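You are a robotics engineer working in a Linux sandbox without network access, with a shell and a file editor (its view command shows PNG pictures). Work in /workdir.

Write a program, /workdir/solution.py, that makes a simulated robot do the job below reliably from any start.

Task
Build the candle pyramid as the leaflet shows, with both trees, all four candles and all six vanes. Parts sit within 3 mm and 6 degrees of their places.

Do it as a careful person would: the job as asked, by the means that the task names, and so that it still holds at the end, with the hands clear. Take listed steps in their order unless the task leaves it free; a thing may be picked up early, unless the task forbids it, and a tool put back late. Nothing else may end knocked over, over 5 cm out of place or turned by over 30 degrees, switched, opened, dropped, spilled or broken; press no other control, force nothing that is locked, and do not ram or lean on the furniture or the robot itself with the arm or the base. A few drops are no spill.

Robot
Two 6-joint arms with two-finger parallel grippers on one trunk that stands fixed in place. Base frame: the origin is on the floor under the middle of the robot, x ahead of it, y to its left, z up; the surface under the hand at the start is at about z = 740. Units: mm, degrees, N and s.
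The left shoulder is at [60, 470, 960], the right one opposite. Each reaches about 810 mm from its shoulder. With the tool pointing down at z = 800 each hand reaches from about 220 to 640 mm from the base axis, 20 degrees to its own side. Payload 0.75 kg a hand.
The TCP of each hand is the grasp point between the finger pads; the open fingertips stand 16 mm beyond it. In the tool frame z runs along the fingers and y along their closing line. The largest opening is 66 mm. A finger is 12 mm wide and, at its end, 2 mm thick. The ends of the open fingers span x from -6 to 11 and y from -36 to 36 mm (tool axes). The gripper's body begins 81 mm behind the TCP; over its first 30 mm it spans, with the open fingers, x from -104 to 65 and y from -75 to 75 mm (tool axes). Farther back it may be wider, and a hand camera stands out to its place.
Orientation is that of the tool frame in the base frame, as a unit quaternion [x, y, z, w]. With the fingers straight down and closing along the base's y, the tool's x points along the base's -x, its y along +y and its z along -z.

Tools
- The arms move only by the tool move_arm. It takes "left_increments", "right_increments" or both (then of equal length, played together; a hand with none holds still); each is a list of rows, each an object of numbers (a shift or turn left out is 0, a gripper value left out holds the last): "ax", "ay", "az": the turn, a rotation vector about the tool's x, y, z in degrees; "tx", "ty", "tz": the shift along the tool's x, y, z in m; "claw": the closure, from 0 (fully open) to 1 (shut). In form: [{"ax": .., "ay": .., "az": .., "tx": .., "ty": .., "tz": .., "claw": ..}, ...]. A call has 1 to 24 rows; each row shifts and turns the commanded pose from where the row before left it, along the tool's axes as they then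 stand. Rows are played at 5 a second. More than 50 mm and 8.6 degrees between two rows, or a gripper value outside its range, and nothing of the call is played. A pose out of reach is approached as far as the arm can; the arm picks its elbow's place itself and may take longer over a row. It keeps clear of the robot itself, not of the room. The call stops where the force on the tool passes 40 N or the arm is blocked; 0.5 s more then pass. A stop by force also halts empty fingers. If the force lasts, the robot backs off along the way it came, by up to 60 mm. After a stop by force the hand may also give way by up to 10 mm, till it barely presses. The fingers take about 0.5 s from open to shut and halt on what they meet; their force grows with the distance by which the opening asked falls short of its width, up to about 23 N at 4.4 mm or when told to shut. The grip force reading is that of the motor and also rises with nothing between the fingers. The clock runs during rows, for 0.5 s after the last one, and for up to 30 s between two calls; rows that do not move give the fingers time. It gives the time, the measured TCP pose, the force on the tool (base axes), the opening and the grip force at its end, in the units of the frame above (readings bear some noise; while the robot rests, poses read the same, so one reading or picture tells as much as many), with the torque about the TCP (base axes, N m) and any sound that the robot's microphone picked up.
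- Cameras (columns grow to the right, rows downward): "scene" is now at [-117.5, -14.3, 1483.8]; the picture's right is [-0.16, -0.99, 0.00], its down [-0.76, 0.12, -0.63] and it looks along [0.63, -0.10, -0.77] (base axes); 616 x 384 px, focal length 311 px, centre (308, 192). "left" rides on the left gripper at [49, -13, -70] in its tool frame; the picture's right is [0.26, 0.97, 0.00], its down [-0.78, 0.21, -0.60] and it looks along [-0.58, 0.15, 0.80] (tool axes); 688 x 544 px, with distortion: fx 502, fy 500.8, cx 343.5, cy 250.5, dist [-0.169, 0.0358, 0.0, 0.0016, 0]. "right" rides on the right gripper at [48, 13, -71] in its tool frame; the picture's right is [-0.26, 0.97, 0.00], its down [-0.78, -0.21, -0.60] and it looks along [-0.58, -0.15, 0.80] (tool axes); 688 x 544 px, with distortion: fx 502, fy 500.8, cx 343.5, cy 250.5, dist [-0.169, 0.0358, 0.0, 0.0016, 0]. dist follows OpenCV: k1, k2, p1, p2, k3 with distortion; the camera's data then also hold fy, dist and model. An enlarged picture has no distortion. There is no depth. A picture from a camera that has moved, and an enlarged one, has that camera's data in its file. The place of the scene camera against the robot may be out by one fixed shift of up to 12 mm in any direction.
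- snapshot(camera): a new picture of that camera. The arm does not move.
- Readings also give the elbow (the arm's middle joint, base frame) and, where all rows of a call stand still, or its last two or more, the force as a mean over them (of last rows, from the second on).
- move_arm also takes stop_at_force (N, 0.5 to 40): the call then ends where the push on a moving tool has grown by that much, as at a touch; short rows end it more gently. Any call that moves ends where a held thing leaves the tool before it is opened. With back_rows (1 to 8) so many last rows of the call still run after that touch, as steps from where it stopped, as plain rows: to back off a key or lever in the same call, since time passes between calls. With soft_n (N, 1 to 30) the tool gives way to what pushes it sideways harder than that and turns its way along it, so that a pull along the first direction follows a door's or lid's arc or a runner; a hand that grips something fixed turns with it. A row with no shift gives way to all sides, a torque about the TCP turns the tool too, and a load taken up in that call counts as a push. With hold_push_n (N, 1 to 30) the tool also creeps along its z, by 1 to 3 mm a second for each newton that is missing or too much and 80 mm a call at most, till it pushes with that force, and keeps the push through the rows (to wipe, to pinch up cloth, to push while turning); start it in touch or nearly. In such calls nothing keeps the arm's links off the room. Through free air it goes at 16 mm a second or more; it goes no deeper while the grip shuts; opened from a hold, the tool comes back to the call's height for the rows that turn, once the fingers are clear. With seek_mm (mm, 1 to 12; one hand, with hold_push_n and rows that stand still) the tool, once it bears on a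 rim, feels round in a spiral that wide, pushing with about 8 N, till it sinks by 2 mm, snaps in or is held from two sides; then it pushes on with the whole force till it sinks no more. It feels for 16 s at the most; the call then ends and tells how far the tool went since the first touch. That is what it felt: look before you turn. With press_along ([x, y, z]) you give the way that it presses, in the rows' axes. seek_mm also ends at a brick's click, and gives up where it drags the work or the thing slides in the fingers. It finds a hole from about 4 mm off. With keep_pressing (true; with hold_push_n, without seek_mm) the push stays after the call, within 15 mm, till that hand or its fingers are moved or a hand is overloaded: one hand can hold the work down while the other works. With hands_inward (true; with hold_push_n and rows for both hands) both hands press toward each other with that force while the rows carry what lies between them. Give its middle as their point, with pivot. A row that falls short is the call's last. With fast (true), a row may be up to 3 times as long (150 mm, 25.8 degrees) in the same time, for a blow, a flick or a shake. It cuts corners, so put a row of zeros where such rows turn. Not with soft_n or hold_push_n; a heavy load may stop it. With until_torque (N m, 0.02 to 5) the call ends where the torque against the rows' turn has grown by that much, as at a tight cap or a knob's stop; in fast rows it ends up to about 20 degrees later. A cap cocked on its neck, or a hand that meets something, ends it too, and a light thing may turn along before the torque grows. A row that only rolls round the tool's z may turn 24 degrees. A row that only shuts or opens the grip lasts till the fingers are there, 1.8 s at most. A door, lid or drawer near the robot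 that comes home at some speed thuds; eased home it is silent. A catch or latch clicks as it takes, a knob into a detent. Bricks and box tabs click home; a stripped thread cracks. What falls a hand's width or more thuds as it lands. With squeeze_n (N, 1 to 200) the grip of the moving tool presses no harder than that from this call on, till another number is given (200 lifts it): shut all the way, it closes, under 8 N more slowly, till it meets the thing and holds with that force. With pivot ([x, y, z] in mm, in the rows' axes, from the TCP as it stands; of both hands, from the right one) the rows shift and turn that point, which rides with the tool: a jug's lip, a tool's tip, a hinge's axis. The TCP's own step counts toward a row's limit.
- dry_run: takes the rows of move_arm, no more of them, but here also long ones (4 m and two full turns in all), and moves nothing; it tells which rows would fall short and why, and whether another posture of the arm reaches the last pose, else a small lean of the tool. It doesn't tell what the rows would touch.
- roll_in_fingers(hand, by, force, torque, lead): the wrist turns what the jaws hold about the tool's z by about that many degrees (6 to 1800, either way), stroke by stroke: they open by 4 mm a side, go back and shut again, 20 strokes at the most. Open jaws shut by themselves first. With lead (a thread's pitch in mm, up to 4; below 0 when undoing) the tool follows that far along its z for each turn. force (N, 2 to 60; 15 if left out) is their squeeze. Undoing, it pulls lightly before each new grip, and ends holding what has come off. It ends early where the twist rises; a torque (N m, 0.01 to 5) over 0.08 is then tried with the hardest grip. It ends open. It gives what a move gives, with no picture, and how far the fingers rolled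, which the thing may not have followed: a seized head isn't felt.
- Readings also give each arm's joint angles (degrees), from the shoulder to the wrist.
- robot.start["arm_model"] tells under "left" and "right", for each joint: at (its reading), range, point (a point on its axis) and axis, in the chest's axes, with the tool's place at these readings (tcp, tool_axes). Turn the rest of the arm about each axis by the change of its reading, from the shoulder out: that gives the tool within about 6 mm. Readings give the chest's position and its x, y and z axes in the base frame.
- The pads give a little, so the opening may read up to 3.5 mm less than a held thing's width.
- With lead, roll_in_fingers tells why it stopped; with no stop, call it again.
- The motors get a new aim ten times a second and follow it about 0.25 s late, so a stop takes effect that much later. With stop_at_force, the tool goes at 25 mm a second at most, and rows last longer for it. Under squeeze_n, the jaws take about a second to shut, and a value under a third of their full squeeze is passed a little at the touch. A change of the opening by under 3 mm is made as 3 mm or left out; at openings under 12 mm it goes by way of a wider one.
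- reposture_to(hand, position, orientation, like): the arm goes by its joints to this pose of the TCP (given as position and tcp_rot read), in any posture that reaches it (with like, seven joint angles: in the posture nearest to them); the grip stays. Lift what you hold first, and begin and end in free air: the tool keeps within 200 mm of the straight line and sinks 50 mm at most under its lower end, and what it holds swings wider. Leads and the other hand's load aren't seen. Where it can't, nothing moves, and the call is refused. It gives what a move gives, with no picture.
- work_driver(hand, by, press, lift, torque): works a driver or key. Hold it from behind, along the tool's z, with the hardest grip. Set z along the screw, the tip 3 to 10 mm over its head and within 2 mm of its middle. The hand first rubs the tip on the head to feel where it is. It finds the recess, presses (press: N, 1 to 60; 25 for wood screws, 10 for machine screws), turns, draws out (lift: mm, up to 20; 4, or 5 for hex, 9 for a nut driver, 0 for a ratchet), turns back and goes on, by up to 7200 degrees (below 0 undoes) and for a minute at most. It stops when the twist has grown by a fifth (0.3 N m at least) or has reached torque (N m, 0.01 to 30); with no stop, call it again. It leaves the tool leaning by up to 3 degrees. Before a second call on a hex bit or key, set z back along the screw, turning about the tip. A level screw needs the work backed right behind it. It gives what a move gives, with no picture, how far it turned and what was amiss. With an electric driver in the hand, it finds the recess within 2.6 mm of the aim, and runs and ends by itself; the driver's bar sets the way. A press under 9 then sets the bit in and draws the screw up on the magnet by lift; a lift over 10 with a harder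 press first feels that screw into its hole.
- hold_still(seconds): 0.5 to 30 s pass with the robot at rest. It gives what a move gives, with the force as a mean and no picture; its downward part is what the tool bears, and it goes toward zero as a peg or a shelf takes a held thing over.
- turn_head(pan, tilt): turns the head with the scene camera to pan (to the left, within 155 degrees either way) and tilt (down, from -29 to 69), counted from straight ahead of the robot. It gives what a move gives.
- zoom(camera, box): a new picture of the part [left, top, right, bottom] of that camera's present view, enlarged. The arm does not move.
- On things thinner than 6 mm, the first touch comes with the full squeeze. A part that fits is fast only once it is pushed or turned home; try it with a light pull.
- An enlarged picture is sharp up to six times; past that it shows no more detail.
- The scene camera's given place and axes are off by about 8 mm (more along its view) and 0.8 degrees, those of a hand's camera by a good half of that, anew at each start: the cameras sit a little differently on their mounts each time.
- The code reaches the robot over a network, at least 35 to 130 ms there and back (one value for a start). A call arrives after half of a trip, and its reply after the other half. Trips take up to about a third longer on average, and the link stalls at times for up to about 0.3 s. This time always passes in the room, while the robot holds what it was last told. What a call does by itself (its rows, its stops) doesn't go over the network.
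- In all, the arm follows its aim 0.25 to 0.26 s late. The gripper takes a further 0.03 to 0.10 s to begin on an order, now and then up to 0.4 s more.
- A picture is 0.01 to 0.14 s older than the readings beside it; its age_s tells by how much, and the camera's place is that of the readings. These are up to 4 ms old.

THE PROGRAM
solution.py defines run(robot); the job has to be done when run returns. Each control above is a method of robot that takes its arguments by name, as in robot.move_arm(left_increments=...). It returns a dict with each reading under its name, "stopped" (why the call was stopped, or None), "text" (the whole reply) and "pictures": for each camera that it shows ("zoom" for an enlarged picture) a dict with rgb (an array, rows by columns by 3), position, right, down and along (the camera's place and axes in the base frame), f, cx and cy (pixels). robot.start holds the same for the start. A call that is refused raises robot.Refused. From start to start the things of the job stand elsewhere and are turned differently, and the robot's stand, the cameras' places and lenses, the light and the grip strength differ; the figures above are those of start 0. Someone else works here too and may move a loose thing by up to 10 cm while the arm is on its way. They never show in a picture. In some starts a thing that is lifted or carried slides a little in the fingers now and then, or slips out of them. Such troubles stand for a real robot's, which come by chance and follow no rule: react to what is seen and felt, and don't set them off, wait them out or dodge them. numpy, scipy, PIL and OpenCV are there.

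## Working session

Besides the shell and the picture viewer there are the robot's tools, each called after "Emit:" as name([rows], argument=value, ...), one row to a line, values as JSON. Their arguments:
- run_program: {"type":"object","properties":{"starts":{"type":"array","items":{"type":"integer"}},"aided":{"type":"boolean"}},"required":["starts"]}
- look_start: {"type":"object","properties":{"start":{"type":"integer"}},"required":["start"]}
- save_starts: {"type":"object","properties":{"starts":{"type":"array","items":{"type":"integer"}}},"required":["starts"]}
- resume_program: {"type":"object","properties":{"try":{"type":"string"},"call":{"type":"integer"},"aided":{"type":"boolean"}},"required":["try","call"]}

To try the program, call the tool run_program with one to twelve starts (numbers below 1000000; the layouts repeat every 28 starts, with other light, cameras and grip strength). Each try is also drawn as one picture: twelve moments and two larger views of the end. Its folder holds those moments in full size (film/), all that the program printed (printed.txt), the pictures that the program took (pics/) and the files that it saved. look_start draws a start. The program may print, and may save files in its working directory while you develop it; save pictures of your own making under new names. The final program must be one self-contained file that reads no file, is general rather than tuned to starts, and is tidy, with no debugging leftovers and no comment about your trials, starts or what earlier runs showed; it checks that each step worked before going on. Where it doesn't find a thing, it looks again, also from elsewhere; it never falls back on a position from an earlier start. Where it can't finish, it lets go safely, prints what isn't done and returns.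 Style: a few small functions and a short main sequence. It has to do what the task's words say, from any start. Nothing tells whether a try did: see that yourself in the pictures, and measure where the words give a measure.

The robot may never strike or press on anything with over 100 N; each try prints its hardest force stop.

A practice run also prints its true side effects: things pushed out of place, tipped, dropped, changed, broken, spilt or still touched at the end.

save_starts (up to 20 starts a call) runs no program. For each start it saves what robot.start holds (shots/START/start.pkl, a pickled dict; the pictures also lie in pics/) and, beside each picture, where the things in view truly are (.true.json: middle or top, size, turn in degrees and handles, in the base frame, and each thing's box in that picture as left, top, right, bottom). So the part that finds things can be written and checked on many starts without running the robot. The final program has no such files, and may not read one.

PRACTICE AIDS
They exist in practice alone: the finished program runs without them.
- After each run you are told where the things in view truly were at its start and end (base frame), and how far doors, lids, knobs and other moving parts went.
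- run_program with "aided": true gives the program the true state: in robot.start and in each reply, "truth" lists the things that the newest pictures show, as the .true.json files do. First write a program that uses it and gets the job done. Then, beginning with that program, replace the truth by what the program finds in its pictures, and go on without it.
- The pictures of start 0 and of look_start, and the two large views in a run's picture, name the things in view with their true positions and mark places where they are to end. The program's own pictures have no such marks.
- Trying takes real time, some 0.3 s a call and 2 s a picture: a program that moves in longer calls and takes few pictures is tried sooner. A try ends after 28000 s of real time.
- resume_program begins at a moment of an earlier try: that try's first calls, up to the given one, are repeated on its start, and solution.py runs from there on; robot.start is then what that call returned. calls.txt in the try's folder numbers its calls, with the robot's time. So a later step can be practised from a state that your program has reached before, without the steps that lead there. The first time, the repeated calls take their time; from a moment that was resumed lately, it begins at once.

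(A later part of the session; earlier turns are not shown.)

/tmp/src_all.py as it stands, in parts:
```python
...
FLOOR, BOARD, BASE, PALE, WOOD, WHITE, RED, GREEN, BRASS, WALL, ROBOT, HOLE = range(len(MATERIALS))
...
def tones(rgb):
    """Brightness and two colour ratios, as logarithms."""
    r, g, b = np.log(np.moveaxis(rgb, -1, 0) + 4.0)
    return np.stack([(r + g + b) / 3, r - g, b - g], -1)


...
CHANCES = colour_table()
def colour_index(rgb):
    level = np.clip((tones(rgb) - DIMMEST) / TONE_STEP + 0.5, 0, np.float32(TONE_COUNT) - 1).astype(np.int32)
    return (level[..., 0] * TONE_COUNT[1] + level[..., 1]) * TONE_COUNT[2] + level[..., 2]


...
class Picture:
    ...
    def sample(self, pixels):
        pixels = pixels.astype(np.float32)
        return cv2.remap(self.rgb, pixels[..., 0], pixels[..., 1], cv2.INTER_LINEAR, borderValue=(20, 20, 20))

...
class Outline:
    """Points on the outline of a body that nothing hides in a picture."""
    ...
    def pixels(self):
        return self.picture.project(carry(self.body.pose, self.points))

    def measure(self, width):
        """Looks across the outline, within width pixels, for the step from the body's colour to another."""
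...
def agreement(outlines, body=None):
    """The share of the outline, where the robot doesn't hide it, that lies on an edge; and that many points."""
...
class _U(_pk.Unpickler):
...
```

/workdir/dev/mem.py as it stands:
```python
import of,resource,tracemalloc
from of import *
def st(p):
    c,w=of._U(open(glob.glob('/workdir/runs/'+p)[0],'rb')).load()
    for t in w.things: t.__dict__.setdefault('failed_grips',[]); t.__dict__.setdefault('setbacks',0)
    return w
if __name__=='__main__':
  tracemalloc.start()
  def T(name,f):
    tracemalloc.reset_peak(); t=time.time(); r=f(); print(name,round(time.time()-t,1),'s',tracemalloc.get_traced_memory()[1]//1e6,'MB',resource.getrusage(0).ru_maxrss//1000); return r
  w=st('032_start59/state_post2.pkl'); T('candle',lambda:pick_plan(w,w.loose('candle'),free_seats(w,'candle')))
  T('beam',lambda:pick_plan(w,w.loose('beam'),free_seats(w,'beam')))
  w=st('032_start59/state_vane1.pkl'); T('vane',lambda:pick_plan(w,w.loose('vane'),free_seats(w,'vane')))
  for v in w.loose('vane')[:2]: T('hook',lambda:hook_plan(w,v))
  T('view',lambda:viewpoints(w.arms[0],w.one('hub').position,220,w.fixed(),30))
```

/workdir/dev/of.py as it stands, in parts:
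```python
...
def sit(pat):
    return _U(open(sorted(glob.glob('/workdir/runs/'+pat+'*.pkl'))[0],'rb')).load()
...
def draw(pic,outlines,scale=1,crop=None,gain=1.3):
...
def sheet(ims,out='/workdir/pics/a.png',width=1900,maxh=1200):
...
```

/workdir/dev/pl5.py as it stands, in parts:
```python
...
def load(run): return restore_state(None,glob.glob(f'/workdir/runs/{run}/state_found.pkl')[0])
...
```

```bash
cd /workdir; cat src/d_vision.py
```

```text
# ---------------------------------------------------------------- pictures

def tones(rgb):
    """Brightness and two colour ratios, as logarithms."""
    r, g, b = np.log(np.moveaxis(rgb, -1, 0) + 4.0)
    return np.stack([(r + g + b) / 3, r - g, b - g], -1)


def colour_table():
    """For each tone of a fine grid, the chance that it belongs to each material."""
    tone = DIMMEST + TONE_STEP * np.moveaxis(np.indices(TONE_COUNT), 0, -1).reshape(-1, 3)
    density = np.zeros((len(tone), len(MATERIALS)))
    for material, mean, width, trend in COLOURS:
        away = tone - mean
        away[:, 1:] -= away[:, :1] * trend
        density[:, material] += (1 + np.sum((away / width) ** 2, 1) / 8) ** -5.5 / np.prod(width)
    return (density / (density.sum(1, keepdims=True) + 0.5)).astype(np.float32)


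DIMMEST, TONE_STEP, TONE_COUNT = np.float32([2.2, -1.1, -1.3]), np.float32([0.08, 0.025, 0.025]), (44, 116, 66)
CHANCES = colour_table()


def colour_index(rgb):
    level = np.clip((tones(rgb) - DIMMEST) / TONE_STEP + 0.5, 0, np.float32(TONE_COUNT) - 1).astype(np.int32)
    return (level[..., 0] * TONE_COUNT[1] + level[..., 1]) * TONE_COUNT[2] + level[..., 2]


def camera_pose(shot):
    pose = shift(*shot["position"])
    pose[:3, :3] = Rotation.from_matrix(np.c_[shot["right"], shot["down"], shot["along"]]).as_matrix()
    return pose


class Picture:
    """A picture without distortion and colour cast, taken by the camera whose frame is given."""

    def __init__(self, shot, camera, gain=1.0, grippers=()):
        self.camera, self.f, self.middle = camera, shot["f"], np.array([shot["cx"], shot["cy"]], float)
        self.grippers = list(grippers)
        rgb = shot["rgb"].astype(np.float32)
        if "dist" in shot:
            lens = np.array([[self.f, 0, shot["cx"]], [0, shot["fy"], shot["cy"]], [0, 0, 1]])
            self.middle = self.middle + 40
            ideal = np.array([[self.f, 0, self.middle[0]], [0, self.f, self.middle[1]], [0, 0, 1]])
            size = rgb.shape[1] + 80, rgb.shape[0] + 80
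            maps = cv2.initUndistortRectifyMap(lens, np.array(shot["dist"], float), None, ideal, size, cv2.CV_32FC1)
            rgb = cv2.remap(rgb, *maps, cv2.INTER_LINEAR, borderValue=(20, 20, 20))
        else:
            self.middle = self.middle - 0.5
        self.rgb = cv2.GaussianBlur(rgb * np.float32(gain), (0, 0), 0.6)
        self.size = np.array(rgb.shape[1::-1])

    def project(self, points):
        seen = carry(inverse(self.camera.pose), points)
        return self.middle + self.f * seen[..., :2] / np.maximum(seen[..., 2:], 1.0)

    def rays(self, pixels):
        flat = (np.asarray(pixels, float) - self.middle) / self.f
        return unit(np.concatenate([flat, np.ones(flat.shape[:-1] + (1,))], -1)) @ self.camera.pose[:3, :3].T

    def on_level(self, pixels, height):
        """Where the sight lines of some pixels meet a level plane."""
        eye, rays = self.camera.position, self.rays(pixels)
        return eye + rays * (height - eye[2]) / rays[..., 2:]

    def shows(self, pixels, margin=3):
        return np.all((pixels >= margin) & (pixels < self.size - 1 - margin), -1)

    def sample(self, pixels):
        pixels = pixels.astype(np.float32)
        return cv2.remap(self.rgb, pixels[..., 0], pixels[..., 1], cv2.INTER_LINEAR, borderValue=(20, 20, 20))

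    def chances(self):
        return CHANCES[colour_index(self.rgb)]

    def scale(self, point):
        """Pixels to the mm at a point."""
        return self.f / max(np.linalg.norm(point - self.camera.position), 30.0)


def step_down(chance, dark):
    """How much a chance falls at each place along lines, unless it is the robot that follows."""
    fall = np.maximum(chance[:, :-6], chance[:, 1:-5]) - np.minimum(chance[:, 5:-1], chance[:, 6:])
    return np.maximum(fall, 0) * (1 - np.maximum(dark[:, 5:-1], dark[:, 6:]))


class Outline:
    """Points on the outline of a body that nothing hides in a picture."""

    def __init__(self, picture, body, scene, most=260):
        self.picture, self.body = picture, body
        eye, pose = picture.camera.position, body.pose
        self.spacing = max(3.5 / picture.scale(body.centre), 12 * body.radius / most)
        edges = [solid.edges(carry(inverse(pose), eye), self.spacing) for solid in body.solids]
        solid = np.repeat(np.arange(len(edges)), [len(e) for e in edges])
        edges = np.vstack(edges)
        points = carry(pose, edges[:, :3])
        pixels = picture.project(points)
        shown = picture.shows(pixels) & ((points - eye) @ picture.camera.pose[:3, 2] > 15)
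        edges, solid, points, pixels = edges[shown], solid[shown], points[shown], pixels[shown]
        along = unit(picture.project(points + 0.01 * edges[:, 3:6] @ pose[:3, :3].T) - pixels)
        outward = picture.project(points + 0.01 * edges[:, 6:] @ pose[:3, :3].T) - pixels
        normals = along[:, ::-1] * [1, -1]
        normals *= np.where(np.sum(normals * outward, 1) < 0, -1, 1)[:, None]
        bodies = [body] + [other for other in scene + picture.grippers if other is not body]
        probes = np.vstack([pixels - 0.7 * normals, pixels + 2.0 * normals])
        depth, material, number = (a.reshape(2, -1) for a in cast(bodies, eye, picture.rays(probes)))
        slack = 1.0 + 8.0 / picture.scale(body.centre)
        clear = (number[0] == solid) & (depth[1] > np.linalg.norm(points - eye, axis=1) - slack)
        clear &= material[0] != material[1]
        self.points, self.normals, self.solid = edges[clear, :3], normals[clear], solid[clear]
        self.inner, self.outer = material[0][clear], material[1][clear]

    def pixels(self):
        return self.picture.project(carry(self.body.pose, self.points))

    def measure(self, width):
        """Looks across the outline, within width pixels, for the step from the body's colour to another."""
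        pixels, count = self.pixels(), len(self.points)
        self.found, self.weight, self.hidden = pixels, np.zeros(count), np.zeros(count, bool)
        if not count:
            return
        steps = np.arange(-int(width) - 3, int(width) + 4)
        line = pixels[:, None] + steps[:, None] * self.normals[:, None]
        side = self.normals[:, None, ::-1] * [1, -1]
        rgb = sum(self.picture.sample(line + k * side) for k in (-1, 0, 1)) / 3
        index, row = colour_index(rgb), np.arange(count)
        own, dark = CHANCES[index, self.inner[:, None]], CHANCES[index, ROBOT]
        dark = dark * ((self.inner < ROBOT) & (self.outer != ROBOT))[:, None]
        shade = 1 - rgb[..., 0] / (rgb[..., 0].max(1, keepdims=True) + 1)
        own = np.where(self.inner[:, None] == HOLE, np.minimum(2.5 * shade, 1), own)
        slope = np.linalg.norm(rgb[:, 2:] - rgb[:, :-2], axis=2)
        before, here, after = slope[:, 1:-3], slope[:, 2:-2], slope[:, 3:-1]
        behind = CHANCES[index, self.outer[:, None]] * (self.outer < ROBOT)[:, None]
        score = np.maximum(step_down(own, dark), 0.6 * step_down(behind[:, ::-1], dark[:, ::-1])[:, ::-1])
        score = score * here / (here + 8) * (here >= before) * (here > after)
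        peak = np.argmax(score * np.exp(-(steps[3:-3] / (width + 1.0)) ** 2), 1)
        a, b, c = before[row, peak], here[row, peak], after[row, peak]
        distance = steps[3:-3][peak] + np.clip(0.5 * (a - c) / np.minimum(a - 2 * b + c, -1e-6), -0.5, 0.5)
        self.found = pixels + distance[:, None] * self.normals
        self.weight = np.where(score[row, peak] > 0.15, score[row, peak], 0)
        self.hidden = dark[:, len(steps) // 2 - 2:len(steps) // 2 + 4].max(1) > 0.6

    def misses(self):
        return np.sum((self.found - self.pixels()) * self.normals, 1)

    def gradient(self, frame):
        """How the outline moves across itself, in pixels, for a nudge of the frame."""
        sign = self.body.rides_on(frame) - self.picture.camera.rides_on(frame)
        if not sign:
            return np.zeros((len(self.points), 6))
        camera, points = self.picture.camera.pose, carry(self.body.pose, self.points)
        seen = carry(inverse(camera), points)
        pull = np.c_[self.normals, -np.sum(self.normals * seen[:, :2], 1) / seen[:, 2]]
        pull = (pull * self.picture.f / seen[:, 2:]) @ camera[:3, :3].T
        return sign * np.c_[pull, np.radians(np.cross(points - frame.position, pull))]


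# ---------------------------------------------------------------- fitting

def line_up(picture, outlines, reach, roll):
    """The turn of the camera that best lays the outlines on the picture's colours, and how well they then lie."""
    pixels = np.vstack([o.pixels() for o in outlines])
    normals = np.vstack([o.normals for o in outlines])
    inner = np.concatenate([o.inner for o in outlines])
    if len(pixels) < 10:
        return np.zeros(6), 0.0
    shrink = max(1, int(reach / 14))
    chances = cv2.blur(picture.chances(), (shrink + 1, shrink + 1))[::shrink, ::shrink]
    span = int(reach / shrink) + 1
    chances = np.pad(chances, ((2 * span + 8,) * 2, (2 * span + 8,) * 2, (0, 0)))
    pick = np.linspace(0, len(pixels) - 1, min(len(pixels), 500)).astype(int)
    pixels, normals, inner = pixels[pick], normals[pick], inner[pick]
    middle, window = pixels.mean(0), np.arange(-span, span + 1)
    stride = np.degrees(1.5 * shrink / (pixels.std(0).max() + 1))
    top = -np.inf, None, None
    for angle in np.arange(-int(roll / stride), int(roll / stride) + 1) * stride:
        turned = ((pixels - middle) @ turn("z", angle)[:2, :2].T + middle) / shrink + 2 * span + 8
        score = 0.0
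        for side in (1, -1):
            spot = np.rint(turned - side * 1.6 * normals).astype(int)
            u, v = np.clip(spot, span, np.array(chances.shape[1::-1]) - span - 1).T
            score = score + side * chances[v[:, None, None] + window[:, None], u[:, None, None] + window,
                                           inner[:, None, None]].mean(0)
        score = score - 0.02 * (window[:, None] ** 2 + window ** 2) / span ** 2
        v, u = np.unravel_index(score.argmax(), score.shape)
        if score[v, u] > top[0]:
            top = score[v, u], angle, np.array([window[u], window[v]]) * shrink
    score, angle, slide = top
    moved = (pixels - middle) @ turn("z", angle)[:2, :2].T + middle + slide
    spin = Rotation.align_vectors(picture.rays(pixels), picture.rays(moved))[0]
    return np.r_[0, 0, 0, spin.as_rotvec(degrees=True)], score


def spread(shifts, turns):
    """The covariance of a pose from its standard deviations."""
    return np.diag(np.r_[np.ones(3) * shifts, np.ones(3) * turns] ** 2)


class Loose:
    """A frame that a fit may move, held to where it was expected by its covariance."""

    def __init__(self, frame, covariance):
        self.frame, self.home, self.covariance = frame, frame.local, covariance

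    def strain(self):
        frame = self.frame
        return offset(frame.pose, self.home if frame.parent is None else frame.parent.pose @ self.home)

    def slopes(self, outline):
        return outline.gradient(self.frame)

    def move(self, step):
        self.frame.pose = nudged(self.frame.pose, step)


def fit(pictures, bodies, scene, unknowns, widths=(8, 4, 2)):
    """Moves the unknowns till the bodies' outlines lie on the pictures' edges, and gives the outlines."""
    stiffness = block_diag(*(np.linalg.inv(unknown.covariance) for unknown in unknowns))
    ends = np.cumsum([len(unknown.covariance) for unknown in unknowns])
    for width in widths:
        outlines = [Outline(p, b, scene) for p in pictures for b in bodies if in_view(p, b)]
        outlines = [outline for outline in outlines if len(outline.points)]
        for outline in outlines:
            outline.measure(width)
        for _ in range(3):
            normal, push = stiffness.copy(), -stiffness @ np.concatenate([u.strain() for u in unknowns])
            for outline in outlines:
                miss, slopes = outline.misses(), np.hstack([u.slopes(outline) for u in unknowns])
                blur = np.hypot(0.5, 0.12 * outline.picture.scale(outline.body.centre))
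                weight = outline.weight / (1 + (miss / max(0.35 * width, blur)) ** 2) ** 2
                weight = weight / (blur ** 2 * (2 + outline.weight.sum() / 30))
                normal += slopes.T @ (weight[:, None] * slopes)
                push += slopes.T @ (weight * miss)
            for unknown, step in zip(unknowns, np.split(np.linalg.solve(normal, push), ends[:-1])):
                unknown.move(step)
    for unknown, variances in zip(unknowns, np.split(np.diag(np.linalg.inv(normal)), ends[:-1])):
        unknown.doubt = np.sqrt(variances)
    return outlines


def in_view(picture, body):
    seen = carry(inverse(picture.camera.pose), body.centre)
    margin = body.radius * 1.5 * picture.f / max(seen[2], 1.0)
    return seen[2] > -body.radius and (seen[2] < 1.5 * body.radius or picture.shows(picture.project(body.centre), -margin))


def agreement(outlines, body=None):
    """The share of the outline, where the robot doesn't hide it, that lies on an edge; and that many points."""
    hits = total = 0
    for outline in outlines:
        if body in (None, outline.body):
            limit = np.hypot(1.1, 0.3 * outline.picture.scale(outline.body.centre))
            close = (outline.weight > 0) & (np.abs(outline.misses()) < limit)
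            hits, total = hits + close.sum(), total + (close | ~outline.hidden).sum()
    return hits / max(total, 1), hits


# ---------------------------------------------------------------- searching

def silhouette(picture, solids, pose, shrink):
    """The polygon and material of each solid in a shrunken picture, the farthest first."""
    found = []
    for solid in (solid for solid in solids if solid.material != HOLE):
        points = carry(pose, solid.corners)
        pixels = np.clip((picture.project(points) + 0.5) / shrink - 0.5, -4000, 4000)
        found.append((np.linalg.norm(points.mean(0) - picture.camera.position) - points[:, 2].max(),
                      cv2.convexHull(pixels.astype(np.float32))[:, 0], solid.material))
    return [(polygon, material) for _, polygon, material in sorted(found, key=lambda entry: -entry[0])]


def paint(canvas, polygons, origin=0):
    for polygon, material in polygons:
        cv2.fillConvexPoly(canvas, np.rint((polygon - origin) * 8).astype(np.int32), material + 1, shift=3)
    return canvas


class Search:
    """Finds bodies in a picture by how well their silhouettes cover colour that nothing known explains."""

    def __init__(self, picture, scene, shrink, region=None):
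        self.picture, self.shrink = picture, shrink
        self.grounds = [body for body in scene if body.solids[0].material in (BOARD, BASE)]
        width, height = picture.size // shrink
        rgb = cv2.resize(picture.rgb[:height * shrink, :width * shrink], (width, height), interpolation=cv2.INTER_AREA)
        chances = CHANCES[colour_index(rgb)]
        self.evidence = (2 * chances - 1) * (1 - 0.7 * chances[..., ROBOT, None])
        if region is not None:
            pixels = shrink * (np.indices((width, height)).T[::4, ::4] + 2)
            inside = (inset(region, picture.on_level(pixels, TABLE)) > 0) & (picture.rays(pixels)[..., 2] < 0)
            self.evidence *= inside.repeat(4, 0).repeat(4, 1)[:height, :width, None]
        for body in scene:
            self.explain(body)

    def explain(self, body):
        """Takes the weight off the pixels that a known body covers, unless things may lie on it there."""
        solids = [solid for solid in body.solids if solid.material not in (BOARD, BASE)]
        if in_view(self.picture, body):
            polygons = silhouette(self.picture, solids, body.pose, self.shrink)
            covered = cv2.dilate(paint(np.zeros(self.evidence.shape[:2], np.uint8), polygons), np.ones((3, 3))) > 0
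            self.evidence[covered] = np.minimum(self.evidence[covered], 0) * 0.3

    def seeds(self, material, size, count):
        """Points on the table, or on what stands there, around which there is much of a material."""
        sigma = size * self.picture.f / self.shrink / (1.3 * (self.picture.camera.position[2] - TABLE))
        mass = cv2.GaussianBlur(np.maximum(self.evidence[..., material], 0), (0, 0), sigma)
        peaks = (mass >= cv2.dilate(mass, np.ones((int(sigma) * 2 + 1,) * 2))) & (mass > 0.08)
        pixels = np.argwhere(peaks)[np.argsort(-mass[peaks])[:count], ::-1] * self.shrink + self.shrink / 2
        eye, rays = self.picture.camera.position, self.picture.rays(pixels.reshape(-1, 2))
        return eye + rays * cast(self.grounds, eye, rays)[0][:, None]

    def match(self, body, pose, reach):
        """The area that the body explains when slid level by up to reach to its best place, and its pose there."""
        centre = carry(pose, body.middle)
        polygons, scale = silhouette(self.picture, body.solids, pose, self.shrink), self.picture.scale(centre) / self.shrink
        corners, span = np.vstack([polygon for polygon, _ in polygons]), int(np.ceil(reach * scale))
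        low, high = np.floor(corners.min(0)).astype(int), np.ceil(corners.max(0)).astype(int) + 1
        if (high - low).max() > 700:
            return 0.0, pose
        labels, score = paint(np.zeros((high - low)[::-1], np.uint8), polygons, low), 0.0
        for material in {material for _, material in polygons}:
            window = cut_out(self.evidence[..., material], low - span, high + span)
            score = score + cv2.matchTemplate(window, np.float32(labels == material + 1), cv2.TM_CCORR)
        v, u = np.unravel_index(score.argmax(), score.shape)
        moved = self.picture.on_level(self.picture.project(centre) + self.shrink * (np.array([u, v]) - span), centre[2])
        return score[v, u] / scale ** 2, shift(*(moved - centre)) @ pose

    def polish(self, body, pose, axes):
        """Turns a pose step by step about some of the body's axes, while the match gets better."""
        found, middle = self.match(body, pose, 6), shift(*body.middle)
        for step in (10, 5, 5, 2.5):
            for axis, way in itertools.product(axes, (step, -step)):
                found = best([found, self.match(body, found[1] @ middle @ turn(axis, way) @ inverse(middle), 5)])
        return found

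    def poses(self, body, turns, seed, reach, count):
        """The best poses that differ clearly, out of some turns of a body that rests near a seed."""
        tried = []
        for pose in turns:
            centre = carry(pose, body.middle)
            level = seed[2] + centre[2] - carry(pose, body.corners)[:, 2].min()
            there = self.picture.on_level(self.picture.project(seed), level)
            tried.append(self.match(body, shift(*(there - centre)) @ pose, reach))
        kept = []
        for score, pose in sorted(tried, key=lambda entry: -entry[0]):
            if len(kept) < count and all(apart(body, pose, other) > 14 for _, other in kept):
                kept.append(self.match(body, self.match(body, pose, reach)[1], reach / 3))
        return kept


def cut_out(image, low, high):
    """A window of an image, with a slight doubt where it reaches beyond."""
    window = np.full((high - low)[::-1], -0.1, np.float32)
    a, b = np.clip([low, high], 0, image.shape[::-1])
    if (b > a).all():
        window[a[1] - low[1]:b[1] - low[1], a[0] - low[0]:b[0] - low[0]] = image[a[1]:b[1], a[0]:b[0]]
    return window


def apart(body, one, two):
    """How far the shape of a body at one pose lies from that at another."""
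    return cKDTree(carry(two, body.corners)).query(carry(one, body.corners))[0].max()
```

```bash
cd /workdir; grep -h "standoff share" runs/03[4-7]*/out.txt | awk '{printf "%.1f\n", $3-0.05}' | sort | uniq -c | tr '\n' ';'; echo; grep -A2 "standoff share 0.[0-5]" runs/03[3-7]*/out.txt | grep -v "feed\|^--" | cut -c6-120 | head -30; grep -h "in hand share" runs/03[4-7]*/out.txt | awk '{printf "%.1f\n", $4-0.05}' | sort | uniq -c | tr '\n' ';'
```

```text
      1 -0.0;      1 -0.1;      1 0.0;      2 0.1;      2 0.2;      1 0.3;      3 0.4;      5 0.5;      3 0.6;     15 0.7;    115 0.8;    296 0.9;
033_start89/out.txt:   standoff share 0.41 moved [ 0.  -0.1 -0.3 -0.5 -0.1 -0.1]
033_start90/out.txt:   standoff share 0.00 moved [-0.   0.   0.  -0.1 -0.   0. ]
033_start90/out.txt-Setback: the vane is no longer where it was
033_start90/out.txt-vane try 2 call 1162 cpu 308
033_start93/out.txt:   standoff share 0.37 moved [-0.6 -0.3  1.1  0.1  1.8  0.6]
034_start96/out.txt:   standoff share 0.47 moved [-0.4  0.5  1.  -0.2  0.7 -0.4]
034_start99/out.txt:   standoff share 0.00 moved [-0.   0.  -0.   0.1 -0.  -0. ]
034_start99/out.txt-Setback: the vane is no longer where it was
034_start99/out.txt-vane try 2 call 857 cpu 329
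034_start99/out.txt:   standoff share 0.10 moved [-0.1 -0.  -0.   0.  -0.1  0.1]
034_start99/out.txt-Setback: the vane is no longer where it was
034_start99/out.txt-vane try 5 call 1577 cpu 1128
034_start99/out.txt:   standoff share 0.23 moved [ 0.1 -0.1  0.2  0.3 -0.1 -0.2]
034_start99/out.txt-Setback: the vane is no longer where it was
034_start99/out.txt-vane try 6 call 1602 cpu 1183
034_start99/out.txt:   standoff share 0.07 moved [ 0.2 -0.4  0.8  0.7  0.6 -0.4]
034_start99/out.txt-Setback: the vane is no longer where it was
034_start99/out.txt-vane try 7 call 1627 cpu 1233
034_start99/out.txt:   standoff share 0.20 moved [-0.1  0.   0.2  0.2  0.1  0. ]
034_start99/out.txt-Setback: the vane is no longer where it was
034_start99/out.txt-vane try 9 call 1680 cpu 1309
034_start99/out.txt:   standoff share 0.42 moved [ 0.1  0.6 -0.5 -0.2 -0.1 -0.1]
034_start99/out.txt-Traceback (most recent call last):
034_start99/out.txt-  File "solution.py", line 2428, in run
036_start102/out.txt:   standoff share 0.46 moved [ 0.1  0.   0.  -0.2  0.6 -0.2]
036_start102/out.txt:   standoff share 0.18 moved [-0.  -0.  -0.  -0.1 -0.1 -0. ]
036_start102/out.txt-Setback: the vane is no longer where it was
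036_start102/out.txt-vane try 2 call 920 cpu 329
036_start102/out.txt:   standoff share 0.52 moved [-0.1  0.1  0.   0.1 -0.1 -0. ]
036_start106/out.txt:   standoff share 0.51 moved [-0.   0.   0.1  0.2  0.1  0. ]
      2 -0.0;      1 0.1;      1 0.2;      1 0.3;      4 0.4;     29 0.5;    188 0.6;    432 0.7;    745 0.8;    227 0.9;
```

```bash
cd /workdir/dev; cat > so2.py <<'E'
from mem import *
import re
ims=[]
L=[('037_start112/ov/1113_st',0),('036_start102/ov/09[01]?_standoff',0),('034_start99/ov/15[89]?_standoff',0),('037_start104/ov/07[12]?_standoff',0),('037_start112/ov/1197_grip',0),('037_start112/ov/1211_grip',0)]
for pat,k in L:
    w,pics,part=sit(pat); p=pics[k]; o=Outline(p,part,w.things); o.measure(3)
    ins=p.sample((o.pixels()-4*o.normals)[None])[0]; t=tones(ins); ok=CHANCES[colour_index(ins),ROBOT]<0.5
    print(pat,'share',np.round(agreement([o]),2),'n',len(o.points),'hid',o.hidden.sum(),'tones',np.percentile(t[ok],[15,50,85],axis=0).T.round(2).tolist(),'pale',CHANCES[colour_index(ins[ok]),PALE].mean().round(2))
    im=draw(p,[o],1,40); ims.append(cv2.resize(im,None,fx=380/max(im.shape[:2]),fy=380/max(im.shape[:2])))
sheet(ims,width=1250)
E
python so2.py
```

```text
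037_start112/ov/1113_st share [ 0.28 35.  ] n 126 hid 2 tones [[4.39, 4.85, 4.91], [-0.08, 0.01, 0.03], [-0.37, -0.35, -0.26]] pale 0.76Traceback (most recent call last):
  File "/workdir/dev/so2.py", line 6, in <module>
    w,pics,part=sit(pat); p=pics[k]; o=Outline(p,part,w.things); o.measure(3)
                ~~~^^^^^
  File "/workdir/dev/of.py", line 9, in sit
    return _U(open(sorted(glob.glob('/workdir/runs/'+pat+'*.pkl'))[0],'rb')).load()
                   ~~~~~~~~~~~~~~~~~~~~~~~~~~~~~~~~~~~~~~~~~~~~~~~^^^
IndexError: list index out of range
```

View /workdir/pics/a.png

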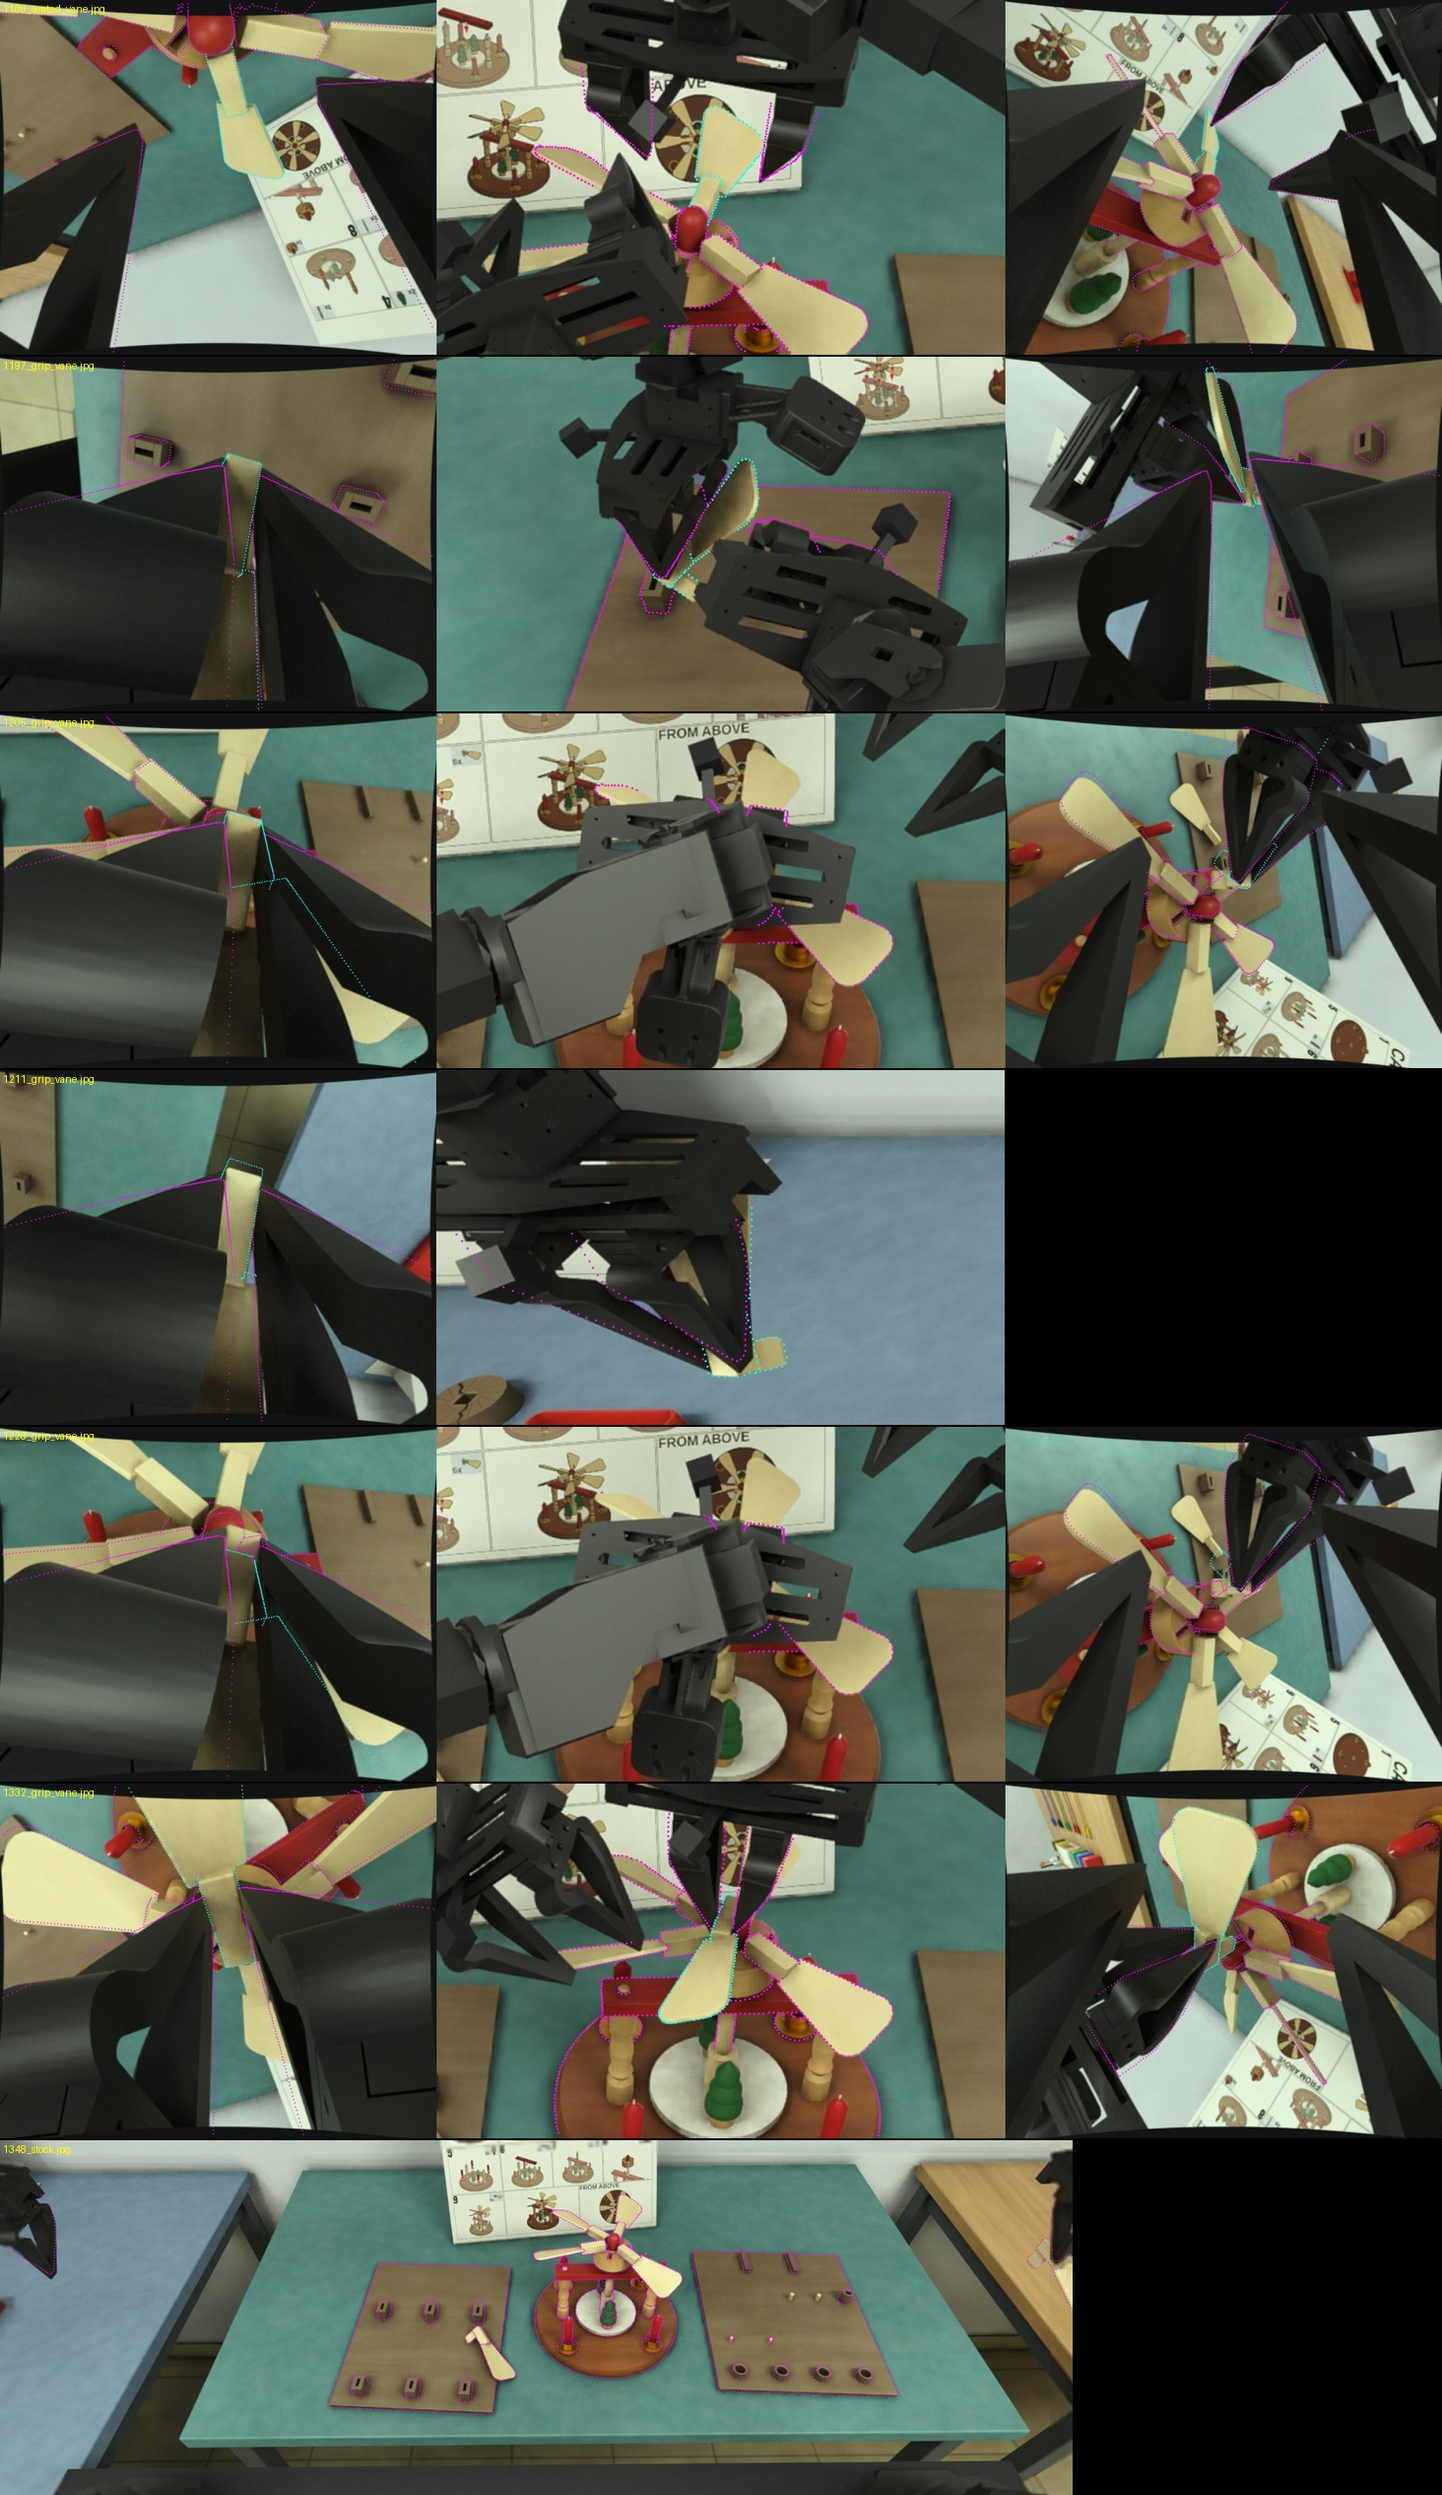

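```bash
cd /workdir/dev; rm -f ../pics/a.png; cat > so2.py <<'E'
from mem import *
ims=[]
for d in ('037_start112','036_start102','036_start106','037_start104','034_start96'):
  for f in sorted(glob.glob(f'/workdir/runs/{d}/ov/*standoff_vane.pkl')):
    w,pics,part=of._U(open(f,'rb')).load(); p=pics[0]; o=Outline(p,part,w.things); o.measure(3)
    if agreement([o])[0]>0.55: continue
    ins=p.sample((o.pixels()-4*o.normals)[None])[0]; t=tones(ins); ok=CHANCES[colour_index(ins),ROBOT]<0.5
    print(d,f[-22:-18],'share',np.round(agreement([o]),2),'n',len(o.points),'hid',o.hidden.sum(),'pale',CHANCES[colour_index(ins[ok]),PALE].mean().round(2),'views',len(part.views))
    im=draw(p,[o],1,40); ims.append(cv2.resize(im,None,fx=330/max(im.shape[:2]),fy=330/max(im.shape[:2])))
sheet(ims,width=1100)
E
python so2.py
```

```text
037_start112 1113 share [ 0.28 35.  ] n 126 hid 2 pale 0.76 views 2
036_start102 0856 share [ 0.47 24.  ] n 66 hid 15 pale 0.42 views 2
036_start102 0920 share [ 0.2 11. ] n 59 hid 4 pale 0.75 views 2
036_start102 0939 share [ 0.51 54.  ] n 107 hid 2 pale 0.48 views 2
036_start106 0905 share [ 0.54 52.  ] n 114 hid 24 pale 0.64 views 2
037_start104 0740 share [ 0.54 31.  ] n 61 hid 4 pale 0.47 views 2
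034_start96 0970 share [ 0.51 28.  ] n 59 hid 4 pale 0.8 views 2
```

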